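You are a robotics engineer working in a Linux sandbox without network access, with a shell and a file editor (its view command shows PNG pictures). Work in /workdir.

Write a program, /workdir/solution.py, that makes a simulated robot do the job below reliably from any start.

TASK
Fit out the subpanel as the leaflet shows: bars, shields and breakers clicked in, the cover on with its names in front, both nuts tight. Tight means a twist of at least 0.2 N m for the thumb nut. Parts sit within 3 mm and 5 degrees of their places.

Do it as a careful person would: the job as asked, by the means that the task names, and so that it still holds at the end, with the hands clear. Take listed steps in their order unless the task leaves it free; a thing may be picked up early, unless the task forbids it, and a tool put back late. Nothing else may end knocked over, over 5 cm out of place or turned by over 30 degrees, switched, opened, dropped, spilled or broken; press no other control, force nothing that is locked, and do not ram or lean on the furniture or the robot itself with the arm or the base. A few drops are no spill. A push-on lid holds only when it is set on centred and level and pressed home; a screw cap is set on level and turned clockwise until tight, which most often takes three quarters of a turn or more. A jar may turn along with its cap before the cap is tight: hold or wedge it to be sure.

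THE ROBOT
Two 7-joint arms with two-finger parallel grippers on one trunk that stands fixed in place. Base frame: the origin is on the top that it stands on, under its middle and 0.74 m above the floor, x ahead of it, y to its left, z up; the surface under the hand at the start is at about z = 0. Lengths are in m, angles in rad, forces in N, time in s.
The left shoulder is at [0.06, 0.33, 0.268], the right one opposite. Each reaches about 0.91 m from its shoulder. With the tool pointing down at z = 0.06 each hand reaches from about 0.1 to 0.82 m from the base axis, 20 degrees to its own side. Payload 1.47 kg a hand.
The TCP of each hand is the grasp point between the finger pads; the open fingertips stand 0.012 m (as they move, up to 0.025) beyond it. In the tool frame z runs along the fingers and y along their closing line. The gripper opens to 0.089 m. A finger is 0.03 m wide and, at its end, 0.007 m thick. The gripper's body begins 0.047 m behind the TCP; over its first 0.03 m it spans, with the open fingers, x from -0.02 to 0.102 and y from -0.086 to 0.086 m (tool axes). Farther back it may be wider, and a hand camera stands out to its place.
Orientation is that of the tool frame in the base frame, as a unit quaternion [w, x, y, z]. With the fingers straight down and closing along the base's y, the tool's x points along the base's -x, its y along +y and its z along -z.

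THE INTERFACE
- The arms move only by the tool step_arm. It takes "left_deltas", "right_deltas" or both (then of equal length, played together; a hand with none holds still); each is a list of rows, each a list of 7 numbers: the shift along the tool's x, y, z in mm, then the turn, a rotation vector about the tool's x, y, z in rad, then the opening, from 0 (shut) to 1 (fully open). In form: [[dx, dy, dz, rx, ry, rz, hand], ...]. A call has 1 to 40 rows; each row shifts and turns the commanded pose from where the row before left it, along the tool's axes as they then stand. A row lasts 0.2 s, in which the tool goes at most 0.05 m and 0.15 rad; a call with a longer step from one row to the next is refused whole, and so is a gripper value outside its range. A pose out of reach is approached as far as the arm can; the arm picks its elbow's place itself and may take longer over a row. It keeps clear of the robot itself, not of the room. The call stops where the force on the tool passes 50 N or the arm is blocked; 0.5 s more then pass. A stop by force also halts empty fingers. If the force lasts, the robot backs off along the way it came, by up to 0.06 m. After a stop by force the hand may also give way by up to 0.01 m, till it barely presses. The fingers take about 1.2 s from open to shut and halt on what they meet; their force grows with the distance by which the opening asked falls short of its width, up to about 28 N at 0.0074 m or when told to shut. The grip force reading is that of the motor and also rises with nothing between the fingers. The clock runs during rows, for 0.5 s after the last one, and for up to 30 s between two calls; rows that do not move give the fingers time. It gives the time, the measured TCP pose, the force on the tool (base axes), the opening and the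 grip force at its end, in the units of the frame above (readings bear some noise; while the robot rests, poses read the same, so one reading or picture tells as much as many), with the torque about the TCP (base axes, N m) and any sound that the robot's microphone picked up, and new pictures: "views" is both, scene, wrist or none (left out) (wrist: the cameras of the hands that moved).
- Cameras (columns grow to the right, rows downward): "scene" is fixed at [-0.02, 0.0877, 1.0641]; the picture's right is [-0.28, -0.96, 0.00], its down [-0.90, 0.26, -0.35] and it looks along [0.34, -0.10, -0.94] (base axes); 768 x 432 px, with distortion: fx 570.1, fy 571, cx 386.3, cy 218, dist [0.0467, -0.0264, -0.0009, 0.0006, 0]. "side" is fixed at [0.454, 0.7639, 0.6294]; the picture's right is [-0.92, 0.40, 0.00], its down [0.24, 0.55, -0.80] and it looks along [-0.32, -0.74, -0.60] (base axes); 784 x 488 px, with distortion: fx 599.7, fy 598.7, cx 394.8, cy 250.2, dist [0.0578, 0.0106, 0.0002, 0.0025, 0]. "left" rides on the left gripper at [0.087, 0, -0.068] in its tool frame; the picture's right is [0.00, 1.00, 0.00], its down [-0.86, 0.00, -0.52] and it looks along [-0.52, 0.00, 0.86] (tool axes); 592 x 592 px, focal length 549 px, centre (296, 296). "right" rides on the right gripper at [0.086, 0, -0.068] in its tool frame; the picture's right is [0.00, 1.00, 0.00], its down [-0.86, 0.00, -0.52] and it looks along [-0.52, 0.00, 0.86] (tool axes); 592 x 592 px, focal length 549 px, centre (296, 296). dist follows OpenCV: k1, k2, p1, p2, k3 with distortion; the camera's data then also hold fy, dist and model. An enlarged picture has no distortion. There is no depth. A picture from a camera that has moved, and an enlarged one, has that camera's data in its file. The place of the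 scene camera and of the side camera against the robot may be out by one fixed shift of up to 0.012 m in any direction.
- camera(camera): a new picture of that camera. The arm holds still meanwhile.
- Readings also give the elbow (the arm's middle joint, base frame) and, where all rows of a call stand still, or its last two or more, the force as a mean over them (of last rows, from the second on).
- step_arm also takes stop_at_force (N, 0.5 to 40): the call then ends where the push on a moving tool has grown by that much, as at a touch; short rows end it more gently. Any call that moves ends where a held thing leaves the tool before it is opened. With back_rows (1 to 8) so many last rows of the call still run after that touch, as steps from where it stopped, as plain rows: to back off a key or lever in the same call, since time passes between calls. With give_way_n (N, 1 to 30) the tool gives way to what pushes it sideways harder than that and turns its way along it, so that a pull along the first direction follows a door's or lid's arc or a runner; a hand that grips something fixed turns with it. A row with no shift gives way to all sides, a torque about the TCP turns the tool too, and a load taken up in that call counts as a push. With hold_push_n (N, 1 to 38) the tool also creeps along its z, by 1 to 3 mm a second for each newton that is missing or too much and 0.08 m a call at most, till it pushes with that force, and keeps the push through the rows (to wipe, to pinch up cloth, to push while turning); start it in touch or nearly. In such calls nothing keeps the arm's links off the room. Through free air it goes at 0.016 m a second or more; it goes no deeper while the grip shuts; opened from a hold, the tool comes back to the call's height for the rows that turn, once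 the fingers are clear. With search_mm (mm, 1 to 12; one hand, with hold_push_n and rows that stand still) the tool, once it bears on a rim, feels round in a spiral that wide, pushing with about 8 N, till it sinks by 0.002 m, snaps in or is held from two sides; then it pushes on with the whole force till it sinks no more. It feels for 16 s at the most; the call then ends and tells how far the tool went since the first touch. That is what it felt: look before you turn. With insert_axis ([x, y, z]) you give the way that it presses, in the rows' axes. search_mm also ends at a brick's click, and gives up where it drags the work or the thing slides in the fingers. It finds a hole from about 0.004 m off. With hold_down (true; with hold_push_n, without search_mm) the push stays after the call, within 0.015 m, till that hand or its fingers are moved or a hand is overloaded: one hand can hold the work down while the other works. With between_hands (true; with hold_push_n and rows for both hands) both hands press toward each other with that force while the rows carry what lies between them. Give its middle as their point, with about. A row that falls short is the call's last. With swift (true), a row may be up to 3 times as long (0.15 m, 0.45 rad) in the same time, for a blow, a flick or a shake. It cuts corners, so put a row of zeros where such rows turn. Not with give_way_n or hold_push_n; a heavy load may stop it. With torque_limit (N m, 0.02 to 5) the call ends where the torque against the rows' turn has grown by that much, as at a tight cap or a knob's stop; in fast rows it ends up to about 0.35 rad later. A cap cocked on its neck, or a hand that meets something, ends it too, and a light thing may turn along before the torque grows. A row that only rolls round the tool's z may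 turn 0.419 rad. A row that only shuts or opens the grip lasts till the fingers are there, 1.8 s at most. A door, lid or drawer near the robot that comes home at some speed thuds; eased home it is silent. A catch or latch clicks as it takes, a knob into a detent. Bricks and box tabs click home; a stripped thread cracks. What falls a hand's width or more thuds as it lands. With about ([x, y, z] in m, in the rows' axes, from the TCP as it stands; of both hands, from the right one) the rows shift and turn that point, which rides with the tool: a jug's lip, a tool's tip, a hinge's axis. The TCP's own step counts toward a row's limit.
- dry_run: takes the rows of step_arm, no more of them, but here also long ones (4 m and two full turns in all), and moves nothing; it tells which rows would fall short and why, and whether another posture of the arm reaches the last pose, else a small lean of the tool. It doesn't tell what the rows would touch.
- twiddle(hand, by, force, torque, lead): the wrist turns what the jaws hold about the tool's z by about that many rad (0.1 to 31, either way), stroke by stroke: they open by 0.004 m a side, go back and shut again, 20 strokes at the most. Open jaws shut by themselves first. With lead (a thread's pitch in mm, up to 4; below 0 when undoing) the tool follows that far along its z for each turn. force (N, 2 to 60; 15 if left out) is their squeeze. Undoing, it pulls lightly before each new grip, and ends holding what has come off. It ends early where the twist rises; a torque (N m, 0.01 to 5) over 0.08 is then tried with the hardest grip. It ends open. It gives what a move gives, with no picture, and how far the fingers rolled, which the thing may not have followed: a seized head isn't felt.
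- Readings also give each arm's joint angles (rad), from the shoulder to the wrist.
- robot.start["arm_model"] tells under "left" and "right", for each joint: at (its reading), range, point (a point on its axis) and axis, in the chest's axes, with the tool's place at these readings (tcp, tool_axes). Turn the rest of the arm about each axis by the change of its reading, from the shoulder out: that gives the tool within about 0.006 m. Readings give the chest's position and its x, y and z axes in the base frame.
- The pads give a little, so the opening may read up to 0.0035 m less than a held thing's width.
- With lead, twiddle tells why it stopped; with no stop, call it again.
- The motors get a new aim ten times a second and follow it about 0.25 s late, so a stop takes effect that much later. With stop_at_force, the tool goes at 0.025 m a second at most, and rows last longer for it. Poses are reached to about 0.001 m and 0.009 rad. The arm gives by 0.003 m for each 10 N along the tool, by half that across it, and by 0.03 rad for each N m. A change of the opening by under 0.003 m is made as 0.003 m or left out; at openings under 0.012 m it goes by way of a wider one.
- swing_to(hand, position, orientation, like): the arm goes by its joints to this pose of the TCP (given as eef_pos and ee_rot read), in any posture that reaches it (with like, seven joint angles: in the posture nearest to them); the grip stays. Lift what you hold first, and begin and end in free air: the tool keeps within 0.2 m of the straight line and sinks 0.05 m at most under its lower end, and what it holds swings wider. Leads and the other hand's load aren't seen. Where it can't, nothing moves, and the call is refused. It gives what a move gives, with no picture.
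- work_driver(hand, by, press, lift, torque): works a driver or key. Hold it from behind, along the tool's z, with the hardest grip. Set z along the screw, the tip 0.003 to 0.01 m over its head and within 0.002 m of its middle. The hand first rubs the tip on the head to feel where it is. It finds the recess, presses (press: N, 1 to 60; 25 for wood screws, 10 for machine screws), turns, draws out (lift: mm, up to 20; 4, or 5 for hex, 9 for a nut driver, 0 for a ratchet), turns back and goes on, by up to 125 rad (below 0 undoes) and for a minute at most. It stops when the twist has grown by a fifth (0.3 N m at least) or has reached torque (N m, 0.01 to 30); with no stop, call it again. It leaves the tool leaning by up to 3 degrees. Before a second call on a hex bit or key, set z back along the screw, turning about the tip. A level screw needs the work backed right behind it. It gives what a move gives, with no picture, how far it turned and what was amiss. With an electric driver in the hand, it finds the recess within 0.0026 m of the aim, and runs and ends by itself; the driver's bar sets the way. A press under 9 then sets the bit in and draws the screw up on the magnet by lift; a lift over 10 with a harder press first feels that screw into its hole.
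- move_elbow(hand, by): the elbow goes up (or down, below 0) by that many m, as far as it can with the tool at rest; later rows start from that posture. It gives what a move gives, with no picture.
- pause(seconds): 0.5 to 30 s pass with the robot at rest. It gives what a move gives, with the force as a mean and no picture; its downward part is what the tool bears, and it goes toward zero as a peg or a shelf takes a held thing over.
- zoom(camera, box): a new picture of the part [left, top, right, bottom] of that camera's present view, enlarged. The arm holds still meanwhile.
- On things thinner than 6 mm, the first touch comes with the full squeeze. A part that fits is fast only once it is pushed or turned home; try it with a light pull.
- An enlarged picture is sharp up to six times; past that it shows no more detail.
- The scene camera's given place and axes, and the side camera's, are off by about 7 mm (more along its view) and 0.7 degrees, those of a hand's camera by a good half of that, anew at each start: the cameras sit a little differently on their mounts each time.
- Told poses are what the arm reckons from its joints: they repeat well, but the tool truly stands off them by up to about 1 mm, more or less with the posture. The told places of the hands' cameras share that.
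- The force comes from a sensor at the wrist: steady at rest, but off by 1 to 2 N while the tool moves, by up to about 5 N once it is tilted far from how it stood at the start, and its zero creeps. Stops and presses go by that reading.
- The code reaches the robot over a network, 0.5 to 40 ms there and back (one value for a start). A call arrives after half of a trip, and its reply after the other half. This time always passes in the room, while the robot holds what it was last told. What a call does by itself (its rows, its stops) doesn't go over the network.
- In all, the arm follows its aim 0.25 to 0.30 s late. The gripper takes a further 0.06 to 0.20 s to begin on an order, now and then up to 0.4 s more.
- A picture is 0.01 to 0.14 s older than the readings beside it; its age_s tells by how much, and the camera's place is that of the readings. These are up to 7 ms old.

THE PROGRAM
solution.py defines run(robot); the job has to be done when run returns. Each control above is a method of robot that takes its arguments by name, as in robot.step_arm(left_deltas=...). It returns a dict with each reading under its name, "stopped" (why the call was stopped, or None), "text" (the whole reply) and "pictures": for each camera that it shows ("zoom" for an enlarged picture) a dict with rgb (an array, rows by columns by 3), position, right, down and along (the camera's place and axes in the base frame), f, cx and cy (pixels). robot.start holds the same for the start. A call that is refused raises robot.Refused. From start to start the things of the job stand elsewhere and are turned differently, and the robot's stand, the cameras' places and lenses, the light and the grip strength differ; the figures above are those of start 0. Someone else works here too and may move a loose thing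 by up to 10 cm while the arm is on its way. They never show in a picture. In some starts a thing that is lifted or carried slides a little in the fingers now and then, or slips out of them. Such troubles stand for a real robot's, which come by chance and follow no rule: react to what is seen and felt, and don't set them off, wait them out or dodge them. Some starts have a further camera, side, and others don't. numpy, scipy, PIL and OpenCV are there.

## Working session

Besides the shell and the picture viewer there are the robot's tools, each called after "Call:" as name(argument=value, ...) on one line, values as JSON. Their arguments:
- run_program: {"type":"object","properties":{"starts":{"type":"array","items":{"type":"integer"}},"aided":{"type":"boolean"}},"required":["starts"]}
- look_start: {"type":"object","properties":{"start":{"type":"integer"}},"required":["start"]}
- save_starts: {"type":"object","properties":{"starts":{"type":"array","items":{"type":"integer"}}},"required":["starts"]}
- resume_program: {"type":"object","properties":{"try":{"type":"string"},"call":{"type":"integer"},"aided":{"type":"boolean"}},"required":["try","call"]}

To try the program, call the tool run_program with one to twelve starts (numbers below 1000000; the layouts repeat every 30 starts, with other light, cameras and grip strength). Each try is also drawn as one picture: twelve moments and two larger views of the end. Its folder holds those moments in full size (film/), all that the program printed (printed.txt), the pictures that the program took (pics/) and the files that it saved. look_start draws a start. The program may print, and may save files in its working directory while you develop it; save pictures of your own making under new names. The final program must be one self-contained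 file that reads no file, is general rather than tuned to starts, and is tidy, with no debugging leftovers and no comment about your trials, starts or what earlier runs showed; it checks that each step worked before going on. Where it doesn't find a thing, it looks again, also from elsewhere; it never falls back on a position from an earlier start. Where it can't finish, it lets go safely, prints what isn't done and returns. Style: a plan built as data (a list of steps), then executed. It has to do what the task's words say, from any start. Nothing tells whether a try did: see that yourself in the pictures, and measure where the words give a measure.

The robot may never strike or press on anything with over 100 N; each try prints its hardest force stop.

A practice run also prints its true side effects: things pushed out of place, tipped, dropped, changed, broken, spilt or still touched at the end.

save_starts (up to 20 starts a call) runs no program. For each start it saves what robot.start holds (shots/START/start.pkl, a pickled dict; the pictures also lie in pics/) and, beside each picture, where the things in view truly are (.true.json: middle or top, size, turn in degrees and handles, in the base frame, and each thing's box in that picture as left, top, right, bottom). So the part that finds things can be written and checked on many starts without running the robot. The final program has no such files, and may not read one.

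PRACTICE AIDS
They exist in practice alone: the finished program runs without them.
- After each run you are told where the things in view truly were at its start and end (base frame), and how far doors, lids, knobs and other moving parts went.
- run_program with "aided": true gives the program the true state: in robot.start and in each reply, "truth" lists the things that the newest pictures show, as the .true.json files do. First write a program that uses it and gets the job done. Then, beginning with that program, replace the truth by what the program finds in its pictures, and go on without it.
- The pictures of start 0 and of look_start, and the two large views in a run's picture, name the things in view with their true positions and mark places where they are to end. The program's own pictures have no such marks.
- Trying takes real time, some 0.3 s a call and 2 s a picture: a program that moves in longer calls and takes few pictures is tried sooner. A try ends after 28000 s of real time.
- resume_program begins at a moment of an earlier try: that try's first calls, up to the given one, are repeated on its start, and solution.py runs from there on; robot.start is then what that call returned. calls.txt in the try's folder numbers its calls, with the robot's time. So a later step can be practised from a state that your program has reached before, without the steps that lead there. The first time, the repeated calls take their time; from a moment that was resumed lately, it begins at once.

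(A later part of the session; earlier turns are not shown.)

```bash
cd /workdir && wc -l src/* dev/* && cat src/a_geometry.py src/b_shapes.py
```

```text
    89 src/a_geometry.py
   195 src/b_shapes.py
   272 src/c_vision.py
   181 src/c_vision2.py
   176 src/d_motion.py
   178 src/e_bench.py
   321 src/f_skills.py
   216 src/g_job.py
    53 dev/ba.py
     1 dev/ba004.pkl
     4 dev/build.sh
    29 dev/debug.py
    30 dev/dims.py
    25 dev/dims2.py
     4 dev/ed.py
    26 dev/geo.py
    27 dev/kin.py
    39 dev/lib0.py
    17 dev/montage.py
    14 dev/ob.py
    28 dev/ortho.py
     9 dev/q.py
  1628 dev/sol.py
    32 dev/sweep.py
     9 dev/t1.py
    26 dev/t2.py
    12 dev/t3.py
    24 dev/t4.py
    34 dev/t_collect.py
    41 dev/t_full.py
    94 dev/t_phys.py
    31 dev/t_probe.py
    22 dev/vt.py
  3887 total
"""Fits out the subpanel: bars, shields, breakers, cover and thumb nuts.

Every thing has a solid model that is matched to the pictures of the hand cameras. Lengths
are in mm and angles in rad; a pose is a 4 x 4 matrix, in the base frame unless said otherwise.
"""
import functools
import itertools
from collections import Counter, namedtuple

import cv2
import numpy as np
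from scipy.ndimage import gaussian_filter1d, maximum_filter1d
from scipy.spatial import cKDTree
from scipy.spatial.transform import Rotation


class Trouble(Exception):
    """A step did not work out."""


# ---------------------------------------------------------------- geometry

X, Y, Z = np.eye(3)
DEG = np.pi / 180
DOWN = np.diag([-1.0, 1.0, -1.0, 1.0])
norm = np.linalg.norm
inverse = np.linalg.inv


def shift(x=0.0, y=0.0, z=0.0):
    pose = np.eye(4)
    pose[:3, 3] = x, y, z
    return pose


def turn(vector):
    pose = np.eye(4)
    pose[:3, :3] = cv2.Rodrigues(np.array(vector, float))[0]
    return pose


def turn_of(pose):
    return Rotation.from_matrix(pose[..., :3, :3]).as_rotvec()


def apply(pose, points):
    return np.asarray(points, float) @ pose[:3, :3].T + pose[:3, 3]


def nudged(pose, step):
    """The pose shifted by step[:3] and turned about its own origin by step[3:]."""
    origin = pose[:3, 3]
    return shift(*(origin + step[:3])) @ turn(step[3:6]) @ shift(*-origin) @ pose


def step_between(start, goal):
    """The step with which nudged takes start to goal."""
    return np.r_[goal[:3, 3] - start[:3, 3], turn_of(goal @ inverse(start))]


def unit(vectors):
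    return vectors / (norm(vectors, axis=-1, keepdims=True) + 1e-12)


def swing(start, goal):
    """The shortest turn, as a vector, that takes one direction to another."""
    axis = np.cross(start, goal)
    return unit(axis) * np.arctan2(norm(axis), start @ goal)


def wrap(angle):
    return (angle + np.pi) % (2 * np.pi) - np.pi


def ramp(value, zero, one):
    return np.clip((value - zero) / (one - zero), 0, 1)


def lattice(*axes):
    """All combinations of the values along the axes, one to a row."""
    return np.stack(np.meshgrid(*axes), -1).reshape(-1, len(axes)).astype(float)


def spread(low, high, spacing):
    """The middles of equal cells between low and high."""
    count = max(1, int(round((high - low) / spacing)))
    return low + (np.arange(count) + 0.5) * (high - low) / count


# ---------------------------------------------------------------- solid models

class Prism:
    """A convex outline in x and y, drawn out from low to high in z."""

    def __init__(self, outline, low, high, colour, smooth=False):
        self.outline = np.array(outline, float)
        self.low, self.high, self.colour, self.smooth = low, high, colour, smooth
        self.sides = np.roll(self.outline, -1, axis=0) - self.outline
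        outward = unit(np.c_[self.sides[:, 1], -self.sides[:, 0], np.zeros(len(self.sides))])
        self.normals = np.vstack([outward, Z, -Z])
        self.offsets = np.r_[(outward[:, :2] * self.outline).sum(1), high, -low]

    def moved(self, pose):
        """The prism at an upright pose."""
        return Prism(self.outline @ pose[:2, :2].T + pose[:2, 3], self.low + pose[2, 3],
                     self.high + pose[2, 3], self.colour, self.smooth)

    def distance(self, points):
        return (self.normals @ points.T - self.offsets[:, None]).max(0)

    def entry(self, origin, rays, grow=0.0):
        """How far along each ray the prism begins; infinite where the ray misses it."""
        rate = self.normals @ rays.T + 1e-12
        reach = (self.offsets + grow - self.normals @ origin)[:, None] / rate
        near = np.where(rate < 0, reach, 0).max(0)
        far = np.where(rate > 0, reach, np.inf).min(0)
        return np.where((0 < near) & (near < far), near, np.inf)

    def edges(self, spacing):
        """Rows of: point, direction, the normals of both faces, and 1 on a smooth flank."""
        thin = self.high - self.low < 1
        levels = [(self.high, Z), (self.low, -Z)]
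        if thin:
            del levels[self.low >= 0]
        flanks = self.normals[:-2]
        for i, (corner, side) in enumerate(zip(self.outline, self.sides)):
            for share, (z, cap) in itertools.product(spread(0, 1, spacing / norm(side)), levels):
                yield np.r_[corner + share * side, z, unit(side), 0, flanks[i], cap, 0]
            for z in [] if thin else spread(self.low, self.high, spacing):
                yield np.r_[corner, z, Z, flanks[i], flanks[i - 1], self.smooth]

    def skin(self, spacing):
        """Points all over the surface."""
        rim = np.vstack([corner + np.outer(np.arange(0, 1, spacing / norm(side)), side)
                         for corner, side in zip(self.outline, self.sides)])
        (x0, y0), (x1, y1) = self.outline.min(0), self.outline.max(0)
        caps = lattice(spread(x0, x1, spacing), spread(y0, y1, spacing), (self.low, self.high))
        levels = np.linspace(self.low, self.high, int((self.high - self.low) / spacing) + 2)
        return np.vstack([caps[self.distance(caps) < 1e-6]]
                         + [np.c_[rim, np.full(len(rim), z)] for z in levels])


def block(length, width, low, high, colour, x=0.0, y=0.0):
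    corners = np.array([(-1, -1), (1, -1), (1, 1), (-1, 1)]) * (length / 2, width / 2)
    return Prism(corners + (x, y), low, high, colour)


def disc(diameter, low, high, colour, x=0.0, y=0.0, corners=24):
    angles = np.arange(corners) * 2 * np.pi / corners
    outline = np.c_[np.cos(angles), np.sin(angles)] * diameter / 2 / np.cos(np.pi / corners)
    return Prism(outline + (x, y), low, high, colour, smooth=True)


def frame(outer, inner, low, high, colour, x=0.0, y=0.0):
    """Four walls round a rectangular opening."""
    end, side = (outer[0] - inner[0]) / 2, (outer[1] - inner[1]) / 2
    return [wall for sign in (-1, 1) for wall in (
        block(outer[0], side, low, high, colour, x, y + sign * (inner[1] + side) / 2),
        block(end, inner[1], low, high, colour, x + sign * (inner[0] + end) / 2, y))]


class Shape:
    """A rigid thing made of prisms."""

    def __init__(self, prisms, spacing=2.0):
        self.prisms, self.spacing = prisms, spacing
        self.colours = np.array([prism.colour for prism in prisms] + [""])
        self.skin = np.vstack([prism.skin(2 * spacing) for prism in prisms
                               if prism.high - prism.low >= 1])
        self.low, self.high = self.skin.min(0), self.skin.max(0)
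        self.middle = (self.low + self.high) / 2
        self.radius = norm(self.skin - self.middle, axis=1).max()

    def edges(self):
        return np.vstack([self._open_edges(prism) for prism in self.prisms])

    def _colour_at(self, points):
        index = np.full(len(points), -1)
        for i, prism in enumerate(self.prisms):
            index[prism.distance(points) < 0] = i
        return self.colours[index]

    def _open_edges(self, prism):
        """The prism's edges but for those that are buried or flush with a like colour."""
        edges = np.array(list(prism.edges(self.spacing)))
        points, first, second = edges[:, :3], 0.2 * edges[:, 6:9], 0.2 * edges[:, 9:12]
        over, past_first, past_second = (self._colour_at(points + offset) for offset in
                                         (first + second, first - second, second - first))
        buried = (past_first != "") & (past_second != "")
        flush = (over == "") & ((past_first == prism.colour) | (past_second == prism.colour))
        bevelled = (past_first == "") & (past_second == "") & (prism.high - prism.low >= 1)
        edges[bevelled, :3] -= 0.7 * (first + second)[bevelled]
        return edges[~buried & ~flush]

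    def near(self, pose, points, limit):
        """The points within about limit of the shape, in its frame, and their distances."""
        points = apply(inverse(pose), points)
        for axis in range(3):
            along = points[:, axis]
            points = points[(along > self.low[axis] - limit) & (along < self.high[axis] + limit)]
        return points, np.min([prism.distance(points) for prism in self.prisms], axis=0)

    def cast(self, pose, origin, rays, grow=0.0):
        """For each ray, how far along it the shape is met, and which prism (-1 for none)."""
        origin, rays = apply(inverse(pose), origin), rays @ pose[:3, :3]
        entries = np.array([prism.entry(origin, rays, grow) for prism in self.prisms])
        reach = entries.min(0)
        return reach, np.where(np.isfinite(reach), entries.argmin(0), -1)


SLOTS = [(i - 3.5) * 25.4 for i in range(8)]
SOCKETS = {"white": (-66.0, -61.2), "green": (36.0, -61.2)}
LUGS = [(-35.0, 60.0), (35.0, 60.0)]
STUDS = [(-103.0, 64.0), (103.0, -64.0)]
FLOOR, SLOT_FLOOR, SOCKET_FLOOR, LUG_FOOT, RIM, STUD_TOP = 6.0, 14.0, 22.0, 22.0, 56.0, 72.0
PLATE, BOARD = 3.0, 9.0
TOP_VIEW, TOP_VIEW_SCALE = (135.6, -104.8), 0.394

BOX_SHAPE = Shape(
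    [block(245, 175, 0, FLOOR, "grey"), *frame((245, 175), (239, 169), FLOOR, RIM, "grey"),
     block(207.2, 79.2, FLOOR, SLOT_FLOOR, "black"),
     *frame((206, 78.4), (200, 71.4), SLOT_FLOOR, 19, "black")]
    + [block(3.2, 71.4, SLOT_FLOOR, 19, "black", x + 12.7) for x in SLOTS[:-1]]
    + [block(14.1, 21.1, SLOT_FLOOR, SLOT_FLOOR + 0.3, "copper", x, 22.4) for x in SLOTS]
    + [prism for colour, at in SOCKETS.items() for prism in (
        block(80, 19, FLOOR, SOCKET_FLOOR, colour, *at),
        *frame((80, 19), (71, 12), SOCKET_FLOOR, 27, colour, *at))]
    + [prism for x, y in LUGS for prism in (block(25, 33.5, FLOOR, LUG_FOOT, "black", x, 57),
                                            disc(14, LUG_FOOT, 35, "metal", x, y))]
    + [prism for at in STUDS for prism in (disc(10.8, FLOOR, RIM, "metal", *at),
                                           disc(6, RIM, STUD_TOP, "metal", *at))], 3.0)
COVER_SHAPE = Shape(
    [*frame((245, 175), (205, 48.4), 0, PLATE, "grey"),
     block(203, 14, PLATE, PLATE + 0.1, "white", 0, -35),
     block(60, 16, PLATE, PLATE + 0.1, "yellow", 75, 60)]
    + [block(50, 8, PLATE, 23, "black", 0, y) for y in (-60, 60)]
    + [disc(8.4, PLATE, PLATE + 0.1, "black", *at) for at in STUDS], 3.0)
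SHIELD_SHAPE = Shape([disc(22.6, 0, 18, "yellow"), disc(18.2, 19.9, 20, "yellow"),
                      disc(14.6, -0.1, 0, "bore")], 1.5)
NUT_SHAPE = Shape([disc(26.4, 0, 16, "black"), disc(10, -0.05, 0, "brass"),
                   disc(10, 16, 16.05, "brass"), disc(5.6, -0.1, 0, "black"),
                   disc(5.6, 16, 16.1, "black")], 1.5)
LEAFLET_SHAPE = Shape(
    [block(420, 300, -4, 0, "paper"), block(96.4, 68, 0, 0.1, "ink", *TOP_VIEW)]
    + [block(0.7, 262, 0, 0.1, "ink", (i - 1.5) * 134.5, -12) for i in range(4)]
    + [block(403.5, 0.7, 0, 0.1, "ink", 0, i * 87.3 - 143) for i in range(4)], 5.0)


def bar_shape(colour):
    heads = "green" if colour == "green" else "metal"
    return Shape([block(70, 11, 0, 12, colour), block(66, 8, 12, 21, "metal")]
                 + [disc(6, 21, 23, heads, (i - 3.5) * 8.1, corners=12) for i in range(8)])


def breaker_shape(colour):
    return Shape([block(70, 21, 0, 6, "black"), block(76, 25, 6, 21.6, "black"),
                  block(76, 25, 21.6, 40, colour), block(46, 24, 40, 52, colour),
                  block(20, 13, 52, 52.1, "black", 8.7), block(7.6, 11, 52, 60, "black", 7.7),
                  disc(8, 40, 40.9, "metal", -31)])


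def tip_reach(opening):
    """How far the fingertips stand beyond the TCP; they swing on links 55 mm long."""
    return np.sqrt(55.0 ** 2 - (opening / 2 - 9) ** 2) - 30.0


@functools.lru_cache(maxsize=None)
def hand_shape(opening):
    """The gripper with its camera, in the tool frame; the two pads come first."""
    half, tip = opening / 2, tip_reach(opening)
    knuckle = 56 + 0.62 * half
    finger = [(32, half, half + 7.5, tip - 40, tip), (16, half, half + 13, tip - 40, tip - 9),
              (30, half + 3, half + 17, tip - 52, tip - 38),
              (24, half + 3, half + 27, tip - 62, tip - 46),
              (24, half + 3, half + 35, tip - 72, tip - 54), (13, 40, knuckle, -90, tip - 64)]
    return Shape([block(width, outer - inner, low, high, "black", 0, sign * (inner + outer) / 2)
                  for width, inner, outer, low, high in finger for sign in (-1, 1)]
                 + [block(56, 98, -90, -47, "white"), block(72, 96, -150, -90, "white"),
                    disc(80, -290, -150, "white", corners=12), block(26, 34, -120, -82, "black", -42),
                    block(50, 12, -122, -86, "black", 55), block(36, 28, -97, -64, "black", 88)],
                 4.0)
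```

```bash
cd /workdir && cat src/c_vision.py src/c_vision2.py
```

```text
# ---------------------------------------------------------------- vision

class View:
    """A picture with its camera; screens are the (shape, pose) pairs that block the sight."""

    def __init__(self, picture, mount=np.eye(4), screens=()):
        self.focal = np.array([picture["f"], picture.get("fy", picture["f"])])
        self.centre = np.array([picture["cx"], picture["cy"]]) - 0.5
        rgb = np.asarray(picture["rgb"], np.float32)
        if picture.get("dist") is not None:
            matrix = np.vstack([np.c_[np.diag(self.focal), self.centre], Z])
            rgb = cv2.undistort(rgb, matrix, np.asarray(picture["dist"], float))
        self.rgb = cv2.GaussianBlur(rgb, (0, 0), 0.7)
        self.size = np.array(rgb.shape[1::-1])
        self.told = shift(*np.array(picture["position"]) * 1000)
        axes = np.stack([picture["right"], picture["down"], picture["along"]], 1)
        self.told[:3, :3] = Rotation.from_matrix(axes).as_matrix()
        self.pose, self.screens = self.told @ mount, list(screens)

    @property
    def eye(self):
        return self.pose[:3, 3]

    def project(self, points):
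        local = (points - self.eye) @ self.pose[:3, :3]
        return local[..., :2] / np.maximum(local[..., 2:], 1) * self.focal + self.centre

    def rays(self, pixels):
        flat = (np.atleast_2d(pixels) - self.centre) / self.focal
        return np.c_[flat, np.ones(len(flat))] @ self.pose[:3, :3].T

    def at_height(self, pixels, height):
        rays = self.rays(pixels)
        return self.eye + rays * (height - self.eye[2]) / np.minimum(rays[:, 2:], -0.05)

    def scale(self, points):
        """Pixels to the mm at these points."""
        return self.focal[0] / np.maximum((points - self.eye) @ self.pose[:3, 2], 30)

    def frames(self, pixels, border=3):
        return ((pixels > border) & (pixels < self.size - 1 - border)).all(-1)

    def cast(self, rays, solids, grow=1.0):
        """How far along each ray a screen or one of the solids is met, and the colour there."""
        reach, colours = np.full(len(rays), np.inf), np.full(len(rays), "", "U8")
        for shape, pose in [*self.screens, *solids]:
            aside = norm(np.cross(unit(rays), apply(pose, shape.middle) - self.eye), axis=1)
            near = np.flatnonzero(aside < shape.radius + 2 * grow)
            if len(near):
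                met, prisms = shape.cast(pose, self.eye, rays[near], grow)
                first = met < reach[near]
                reach[near[first]], colours[near[first]] = met[first], shape.colours[prisms[first]]
        return reach, colours

    def sees(self, points, screens=()):
        seen = self.frames(self.project(points))
        seen[seen] = self.cast(points[seen] - self.eye, screens)[0] > 1
        return seen

    def sample(self, look, pixels):
        columns, rows = np.moveaxis(np.rint(pixels.clip(0, self.size - 1)).astype(int), -1, 0)
        return self.likeness[look][rows, columns]

    def likeness(self):
        """For each look that a surface may have, how well each pixel fits it, from 0 to 1."""
        hue, depth, value = cv2.split(cv2.cvtColor(self.rgb / 255, cv2.COLOR_RGB2HSV))
        depth = depth * ramp(value, 0.03, 0.15)

        def tint(middle, width, pale, full):
            off = np.abs((hue - middle + 180) % 360 - 180)
            return ramp(off, width + 6, width) * ramp(depth, pale, full)

        looks = {"red": tint(352, 14, 0.1, 0.2), "green": tint(135, 35, 0.1, 0.22),
                 "blue": tint(225, 15, 0.24, 0.34), "yellow": tint(49, 8, 0.5, 0.64),
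                 "brass": tint(43, 7, 0.25, 0.4) * ramp(value, 0.15, 0.3),
                 "orange": tint(17, 8, 0.55, 0.68)}
        wood = tint(32, 22, 0.08, 0.22)
        grey = (1 - wood) * ramp(depth, 0.45, 0.3) * (1 - looks["red"]) * (1 - looks["green"])
        light = value / cv2.blur(value, (81, 81)).clip(0.05)
        pale = value * (1 - depth)
        looks.update(grey=grey, foreign=1 - wood, bright=ramp(light, 0.9, 1.3), value=value,
                     paper=ramp(pale / np.percentile(pale, 90), 0.6, 0.8) * ramp(depth, 0.3, 0.2),
                     white=ramp(pale / cv2.blur(pale, (81, 81)).clip(0.05), 1.0, 1.8),
                     dark=np.maximum(grey * ramp(light, 1.4, 0.8), ramp(light, 0.6, 0.35)))
        return {name: look.astype(np.float32) for name, look in looks.items()}


Cue = namedtuple("Cue", "look colours weight")


def stencils(view, shape, pose, cues, cell, screens=None):
    """For each cue, pixels round a shape, and weights that favour the cue's look on it alone.

    With screens, only what is in sight counts. Pale flanks mirror the wood, so they count little.
    """
    middle = apply(pose, shape.middle)
    half = int(1.15 * shape.radius * view.scale(middle) / cell) + 4
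    steps = np.arange(-half, half + 1) * cell
    pixels = view.project(middle) + lattice(steps, steps)
    rays = view.rays(pixels)
    reach, met = shape.cast(pose, view.eye, rays)
    flank = shape.cast(shift(z=0.2) @ pose, view.eye, rays)[0] > reach - 0.1
    seen = np.ones(len(rays), bool)
    if screens is not None:
        limit = np.where(met < 0, view.focal[0] / view.scale(middle), reach)
        seen = view.frames(pixels) & (view.cast(rays, screens, 0.0)[0] > limit)
    for cue in cues:
        on = np.isin(shape.colours, cue.colours)[met]
        grown = cv2.dilate(np.uint8(on).reshape(len(steps), -1), np.ones((5, 5), np.uint8))
        ring = (grown.ravel() > on) * seen
        inside = on * seen * np.where(flank & ("white" in cue.colours), 0.1, 1)
        weights = inside / max(inside.sum(), 1) - ring / max(ring.sum(), 1)
        yield pixels, np.float32(cue.weight * weights).reshape(len(steps), -1)


def cell_size(view, shape, pose):
    return np.clip(shape.radius / 18, 1.5, 8) * view.scale(apply(pose, shape.middle))


def colour_score(view, shape, pose, cues, screens):
    """How well the colours in a view agree with a shape at this pose."""
    found = stencils(view, shape, pose, cues, cell_size(view, shape, pose), screens)
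    return sum(view.sample(cue.look, pixels) @ weights.ravel()
               for cue, (pixels, weights) in zip(cues, found))


def colour_scores(view, shape, poses, cues, span):
    """Slides each pose over the table by up to span; gives its best score and place there."""
    middle = apply(poses[0], shape.middle)
    cell = cell_size(view, shape, poses[0])
    slide = int(span * view.scale(middle) / cell)
    half = slide + int(1.3 * shape.radius * view.scale(middle) / cell) + 6
    corner = view.project(middle) - half * cell
    grid = np.c_[np.eye(2) * cell / 2, corner - cell / 4]
    crops = [cv2.resize(cv2.warpAffine(view.likeness[cue.look], grid, (4 * half + 2,) * 2,
                                       flags=cv2.WARP_INVERSE_MAP | cv2.INTER_LINEAR),
                        None, fx=0.5, fy=0.5, interpolation=cv2.INTER_AREA) for cue in cues]
    window = slice(half - slide, half + slide + 1)
    for pose in poses:
        answer = sum(cv2.filter2D(crop, -1, weights)[window, window] for crop, (_, weights)
                     in zip(crops, stencils(view, shape, pose, cues, cell)))
        _, score, _, best = cv2.minMaxLoc(answer)
        before = apply(pose, shape.middle)
        after = view.at_height(corner + (np.array(best) + half - slide) * cell, before[2])[0]
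        yield score, shift(*(after - before)) @ pose


class Probe:
    """The contrast in a picture across the visible edges of a shape."""

    def __init__(self, view, shape, pose, reach, screens=()):
        edges = shape.edges
        sight = apply(inverse(pose), view.eye) - edges[:, :3]
        first, second = ((sight * edges[:, i:i + 3]).sum(1) > 0 for i in (6, 9))
        edges = edges[np.where(edges[:, 12] > 0, first ^ second, first | second)]
        edges = edges[view.sees(apply(pose, edges[:, :3]), screens)]
        rays = apply(pose, edges[:, :3]) - view.eye
        self.edges = edges[shape.cast(pose, view.eye, rays, -0.2)[0] > 1]
        self.points, self.reach = apply(pose, self.edges[:, :3]), reach
        self.pixels = view.project(self.points)
        along = unit(view.project(self.points + self.edges[:, 3:6] @ pose[:3, :3].T) - self.pixels)
        across = np.c_[-along[:, 1], along[:, 0]]
        self.gain = np.stack([((view.project(self.points + 0.1 * axis) - self.pixels)
                               * across).sum(1) * 10 for axis in (X, Y, Z)], 1)
        self.contrast = np.zeros((len(self.points), 2 * reach + 1))
        if len(self.points):
            steps = np.arange(-reach - 0.5, reach + 1)[:, None]
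            lines = self.pixels[:, None] + steps * across[:, None]
            colours = sum(cv2.remap(view.rgb, np.float32(lines + aside * along[:, None]), None,
                                    cv2.INTER_LINEAR, borderMode=cv2.BORDER_REPLICATE)
                          for aside in (-1.5, 0, 1.5)) / 3
            self.contrast = norm(np.diff(colours, axis=1), axis=2)

    def jacobian(self, origin):
        """Pixels across each edge for a nudge of the shape about origin."""
        return np.c_[self.gain, np.cross(self.points - origin, self.gain)]

    def peaks(self):
        """Where the contrast peaks along each line, and how clearly (0 for no peak)."""
        before, here, after = self.contrast[:, :-2], self.contrast[:, 1:-1], self.contrast[:, 2:]
        fine = 0.5 * (after - before) / np.maximum(2 * here - before - after, 1e-3)
        nearby = maximum_filter1d(self.contrast, 7, axis=1)[:, 1:-1]
        peak = (here > before) & (here >= after) & (here > 0.5 * nearby) & (here > 3)
        return np.arange(1 - self.reach, self.reach) + fine * peak, peak * here / (here + 12)

    def match(self, moved, width):
        """How far each edge, moved by so many pixels, is off its peak, and the weight of that."""
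        places, clarity = self.peaks
        off = places - moved[:, None]
        weights = clarity * np.exp(-0.5 * (off / width) ** 2)
        best = np.arange(len(off)), weights.argmax(1)
        return off[best], weights[best]


def slack(across, up, tilt, heading):
    """How far a pose may be off: in mm across and up, in degrees of tilt and heading."""
    return slack_in(np.eye(4), (across, across, up), (tilt, tilt, heading))


def slack_in(axes, shifts, turns):
    """The same along and about the axes of a pose; each column is one likely nudge."""
    return np.kron(np.eye(2), axes[:3, :3]) * np.r_[shifts, np.multiply(turns, DEG)]


def rough_step(probes, origin, doubt):
    """The nudge that lays the most edges on contrast, found by narrowing random search."""
    jacobian = np.vstack([probe.jacobian(origin) for probe in probes]) @ doubt
    clarity = np.vstack([probe.peaks[1] for probe in probes])
    thin = len(clarity) // 700 + 1
    jacobian, clarity = jacobian[::thin], np.pad(clarity[::thin], ((0, 0), (3, 3)))
    draw, lines = np.random.default_rng(0), np.arange(len(clarity))[:, None]
    steps = draw.normal(size=(1500, 6))
    for share, blur in ((0.4, 1.6), (0.2, 1.2), (0.1, 0.9), (0.05, 0.7)):
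        places = np.rint(jacobian @ steps.T).astype(int) + clarity.shape[1] // 2
        scores = gaussian_filter1d(clarity, blur)[lines, places.clip(0, clarity.shape[1] - 1)]
        best = steps[np.argsort(-scores.sum(0) * (1 - 0.004 * (steps ** 2).sum(1)))[:20]]
        steps = np.vstack([best, best.repeat(30, 0) + draw.normal(size=(600, 6)) * share])
    return doubt @ best[0]


Fit = namedtuple("Fit", "pose support count")


def fit(views, shape, pose, doubt, screens=()):
    """Lays the shape's edges on those in the views; support is the share that found one."""
    guess, scale = pose, max(view.scale(apply(pose, shape.middle)) for view in views)
    sizes, stiffness = norm(doubt, axis=0), 2 * inverse(doubt @ doubt.T)
    wide = int(np.clip(2 * scale * (sizes[:3].max() + shape.radius * sizes[3:].max()), 6, 60))
    for reach in (wide, wide // 3 + 5, 5):
        probes = [Probe(view, shape, pose, reach, screens) for view in views]
        jacobians = [probe.jacobian(pose[:3, 3]) for probe in probes]
        jacobian = np.vstack(jacobians)
        if len(jacobian) < 10:
            return Fit(guess, 0.0, 0)
        drift, step = step_between(guess, pose), np.zeros(6)
        if reach > 5:
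            step = rough_step(probes, pose[:3, 3], doubt * (1 if reach == wide else 0.3))
        for width in (1.5, 1.2, 1.0, 0.8, 0.8):
            off, weights = np.hstack([probe.match(part @ step, width)
                                      for probe, part in zip(probes, jacobians)])
            step = step + np.linalg.solve(jacobian.T * weights @ jacobian + stiffness,
                                          jacobian.T * weights @ off - stiffness @ (drift + step))
        pose = nudged(pose, step)
    return Fit(pose, float(np.minimum(2 * weights, 1).mean()), len(weights))


def calibrate(views, shape, pose):
    """How the camera truly sits on the hand, and the pose of the shape that the views show."""
    mount = np.eye(4)
    doubt = np.r_[slack(50, 0.7, 0.1, 20).diagonal(), 4, 4, 5, np.full(3, 0.6 * DEG)]
    for loose in (slack(5, 4, 0.6, 1.5), slack(1.5, 1.5, 0.3, 0.5)):
        normal, pull = np.diag(1 / doubt ** 2), np.zeros(12)
        pull[2:5] = -np.r_[pose[2, 3], swing(Z, pose[:3, 2])[:2]] / doubt[2:5] ** 2
        pull[6:] = -step_between(np.eye(4), mount) / doubt[6:] ** 2
        for view in views:
            seen = fit([view], shape, pose, loose)
            probe = Probe(view, shape, seen.pose, 3)
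            by_shape = probe.jacobian(pose[:3, 3])
            by_mount = -probe.jacobian(view.eye) @ np.kron(np.eye(2), view.pose[:3, :3])
            jacobian = np.c_[by_shape, by_mount]
            weight = 20 * ramp(seen.support, 0.25, 0.45) / max(len(jacobian), 1)
            normal += weight * jacobian.T @ jacobian
            pull += weight * jacobian.T @ by_shape @ step_between(pose, seen.pose)
        step = np.linalg.solve(normal, pull)
        pose, mount = nudged(pose, step[:6]), nudged(mount, step[6:])
        for view in views:
            view.pose = view.told @ mount
    return mount, pose


# ---------------------------------------------------------------- the kinds of things

Grip = namedtuple("Grip", "tool width penalty firm")
Kind = namedtuple("Kind", "name shape cues stances twins lookalikes grips pokes",
                  defaults=([np.eye(4)], [], [], []))
LEANS = (0, 15, -15, 30, -30, 45, -45)
ABOUT_FACE, UPSIDE_DOWN = turn(Z * np.pi), turn(X * np.pi)


def grips(closing, width, approach, tips, leans=(0,), firm=False):
    """Tool poses in a thing's frame, such that the fingers end level with one of the tips.

    In a firm grip the fingertips stand on a shoulder of the thing, so they can press it home.
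    """
    found = []
    for (rank, tip), lean, sign in itertools.product(enumerate(tips), leans, (1, -1)):
        tool, angle = shift(*tip), sign * lean * DEG
        tool[:3, :3] = np.stack([sign * np.cross(closing, approach), sign * closing, approach], 1)
        corner = -np.sign(angle) * 15
        tool = (tool @ shift(corner * np.cos(2 * angle)) @ turn(Y * angle)
                @ shift(-corner, 0, -tip_reach(width)))
        found.append(Grip(tool, width, 0.1 * rank + abs(angle) + 1.5 * (not firm), firm))
    return found


def twins(count):
    """The turns about its z that leave a thing as it was."""
    return [turn(Z * 2 * np.pi * i / count) for i in range(count)]


def stances(shape, *ways):
    """Poses on a floor at the origin, for each way to lie: (tilt, period of heading, count)."""
    groups = []
    for tilt, period, count in ways:
        points = apply(turn(tilt * DEG), shape.skin)
        x, y, _ = (points.min(0) + points.max(0)) / 2
        rest = shift(-x, -y, -points[:, 2].min()) @ turn(tilt * DEG)
        groups.append([turn(Z * period * DEG * i / count) @ rest for i in range(count)])
    return groups


def bar_kind(name, colour):
    shape = bar_shape(colour)
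    holds = (grips(Y, 8, -Z, [(0, 0, 13.2)], (0, 10, -10, 20, -20), firm=True)
             + grips(X, 70, -Z, [(0, 0, 2.5)], LEANS))
    for sign in (1, -1):
        holds += grips(X, 70, sign * Y, [(0, sign * 3, 6)], LEANS)
        holds += grips(Z, 23, sign * Y, [(x, sign * 3, 11.5) for x in (0, 18, -18)], LEANS)
    return Kind(name, shape, [Cue(colour, [colour], 0.5), Cue("foreign", [colour, "metal"], 0.5)],
                stances(shape, (0 * X, 180, 24), (90 * X, 360, 48)), twins(2), [], holds,
                grips(Y, 0, -Z, [(0, 0, 23)]))


def breaker_kind(name, colour):
    shape = breaker_shape(colour)
    holds = (grips(X, 46, -Z, [(0, -6, 42), (0, 6, 42)], firm=True)
             + grips(Y, 25, -Z, [(0, 0, 26)], LEANS))
    for sign in (1, -1):
        holds += grips(X, 76, sign * Y, [(0, sign * 7, z) for z in (20, 8, 36)], LEANS)
        holds += grips(Z, 52, sign * Y, [(-15, sign * 7, 26)], LEANS[:3])
        holds += grips(Y, 25, sign * X, [(-sign * 14, 0, 21)], LEANS[:3])
    return Kind(name, shape, [Cue(colour, [colour], 0.7), Cue("dark", ["black"], 0.3)],
                stances(shape, (0 * X, 360, 36), (90 * X, 360, 36), (-90 * X, 360, 36),
                        (90 * Y, 360, 24), (-90 * Y, 360, 24)), twins(1), [ABOUT_FACE], holds,
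                grips(X, 0, -Z, [(-7, -6, 52), (-7, 6, 52)]))


def round_kind(name, shape, cues, lookalikes):
    width, height = 2 * shape.prisms[0].offsets[0], max(prism.high for prism in shape.prisms)
    ways = [(0 * X, 360, 1), (90 * X, 360, 18)] + [(180 * X, 360, 1)] * len(lookalikes)
    holds = (grips(Y, width, -Z, [(0, 0, 4)], (0, 12, -12, 24, -24, 36, -36))[::2]
             + grips(Y, width, Z, [(0, 0, height - 3)], LEANS)[::2]
             + grips(Y, width, X, [(width / 2 - 3, 0, height / 2)], LEANS))
    return Kind(name, shape, cues, stances(shape, *ways), twins(24), lookalikes, holds,
                grips(Y, 0, -Z, [(0, 0, height)])[:1])


LEAFLET = Kind("leaflet", LEAFLET_SHAPE, [Cue("paper", ["paper"], 1.0)],
               [[shift(z=135) @ turn(Z * heading * DEG) @ turn(X * 59.3 * DEG)
                 for heading in range(-114, -63, 3)]])
BOX = Kind("box", BOX_SHAPE,
           [Cue("foreign", ["grey", "black", "green", "red", "blue", "metal"], 0.4),
            Cue("green", ["green"], 0.3), Cue("bright", ["copper", "white"], 0.3)],
           stances(BOX_SHAPE, (0 * X, 360, 72)))
COVER = Kind("cover", COVER_SHAPE,
             [Cue("grey", ["grey", "black", "white"], 0.5), Cue("brass", ["yellow"], 0.3),
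              Cue("white", ["white"], 0.2)], stances(COVER_SHAPE, (0 * X, 360, 72)),
             grips=grips(Y, 8, -Z, [(0, 60, 5.5), (0, -60, 5.5)], firm=True))
SHIELD = round_kind("lug shield", SHIELD_SHAPE, [Cue("yellow", ["yellow", "bore"], 1.0)],
                    [shift(z=20) @ UPSIDE_DOWN])
NUT = round_kind("thumb nut", NUT_SHAPE,
                 [Cue("dark", ["black"], 0.7), Cue("brass", ["brass"], 0.3)], [])
NEUTRAL_BAR, GROUND_BAR = bar_kind("neutral bar", "white"), bar_kind("ground bar", "green")
BREAKERS = {colour: breaker_kind(f"{amps} A breaker", colour)
            for amps, colour in ((15, "blue"), (20, "red"), (30, "green"))}


# ---------------------------------------------------------------- finding things

Sighting = namedtuple("Sighting", "pose colour support")
TINTS = {"red": ["red", "copper"], "green": ["green"], "blue": ["blue"],
         "yellow": ["yellow", "bore"], "brass": ["brass", "yellow", "copper"]}


def merit(sighting):
    return sighting.colour + sighting.support


def examine(views, kind, pose, doubt, screens):
    """Fits a thing's pose to some views and rates the match."""
    found = fit(views, kind.shape, pose, doubt, screens)
    colours = [colour_score(view, kind.shape, found.pose, kind.cues, screens) for view in views]
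    return Sighting(found.pose, float(np.mean(colours)), found.support)


def search(view, kind, spot, span, screens):
    """The best matches for a thing that lies in any of its ways within span of a spot."""
    trials = []
    for group in kind.stances:
        poses = [shift(*spot) @ pose for pose in group]
        scored = list(colour_scores(view, kind.shape, poses, kind.cues, span))
        scores = np.array([score for score, _ in scored])
        trials += itertools.compress(scored, scores >= maximum_filter1d(scores, 7, mode="wrap"))
    trials.sort(key=lambda trial: -trial[0])
    doubt = slack(max(2, kind.shape.radius / 30), 4, 0.3, 3)
    return [examine([view], kind, pose, doubt, screens)
            for score, pose in trials[:4] if score > max(0.15, trials[0][0] - 0.15)]


def likely_spots(view, kind, solids, count):
    """The places where a view shows the most of a thing's looks that the solids don't explain."""
    pixels = lattice(*(np.arange(0, length, 4) for length in view.size))
    rays = view.rays(pixels)
    reach, colours = view.cast(rays, solids, 2.0)
    floors = np.maximum(view.eye[2] + np.minimum(rays[:, 2], -0.05) * reach - 2, BOARD / 2)
    points = view.at_height(pixels, floors[:, None] + apply(kind.stances[0][0], kind.shape.middle)[2])
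    look = sum(cue.weight * view.sample(cue.look, pixels)
               * (~np.isin(colours, TINTS[cue.look]) if cue.look in TINTS else colours == "")
               for cue in kind.cues)
    look *= ~np.isin(colours, ["paper", "ink"]) & (floors < 100) & (norm(points, axis=1) < 900)
    look = np.float32(look).reshape(-1, len(range(0, view.size[0], 4)))
    size = kind.shape.radius * view.scale(view.at_height(view.size / 2, BOARD)[0])
    blobs = (cv2.GaussianBlur(look, (0, 0), size / 10, borderType=cv2.BORDER_CONSTANT)
             - 0.7 * cv2.GaussianBlur(look, (0, 0), size / 4)).ravel()
    for _ in range(count):
        best = blobs.argmax()
        if blobs[best] < 0.03:
            return
        yield np.r_[points[best, :2], floors[best]]
        blobs[norm(pixels - pixels[best], axis=1) < 0.9 * size] = 0


def read_order(view, leaflet):
    """The breakers in the leaflet's picture from above, left to right; None if unclear."""
    patches = (lattice(TOP_VIEW[0] + TOP_VIEW_SCALE * np.array(SLOTS), TOP_VIEW[1] - 5, 0)[:, None]
               + lattice((-3, 0, 3), (-2, 0, 2), 0))
    readings = [np.array([view.sample(colour, view.project(apply(leaflet, patches + off))).mean(1)
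                          for colour in BREAKERS]) for off in lattice(range(-4, 5), (-3, 0, 3), 0)]
    best = max(readings, key=lambda reading: reading.max(0).sum())
    second, first = np.sort(best, axis=0)[1:]
    if (first - second).min() < 0.3:
        return None
    return [list(BREAKERS.values())[i] for i in best.argmax(0)]


def find_cloth(views, solids):
    """Points that look like the wiping cloth in every view that shows them."""
    points = lattice(range(100, 700, 10), range(-700, 700, 10), range(10, 130, 10))
    votes = np.zeros(len(points))
    for view in views:
        pixels = view.project(points)
        orange = view.frames(pixels) & (view.sample("orange", pixels) > 0.4)
        votes[orange] += np.isinf(view.cast(points[orange] - view.eye, solids, 5.0)[0])
    points = points[votes >= 2]
    for view in views:
        orange = np.max([view.sample("orange", view.project(points) + off)
                         for off in lattice((-2, 2), (-2, 2))], axis=0) > 0.2
        points = points[orange | ~view.sees(points, solids)]
    return points
```

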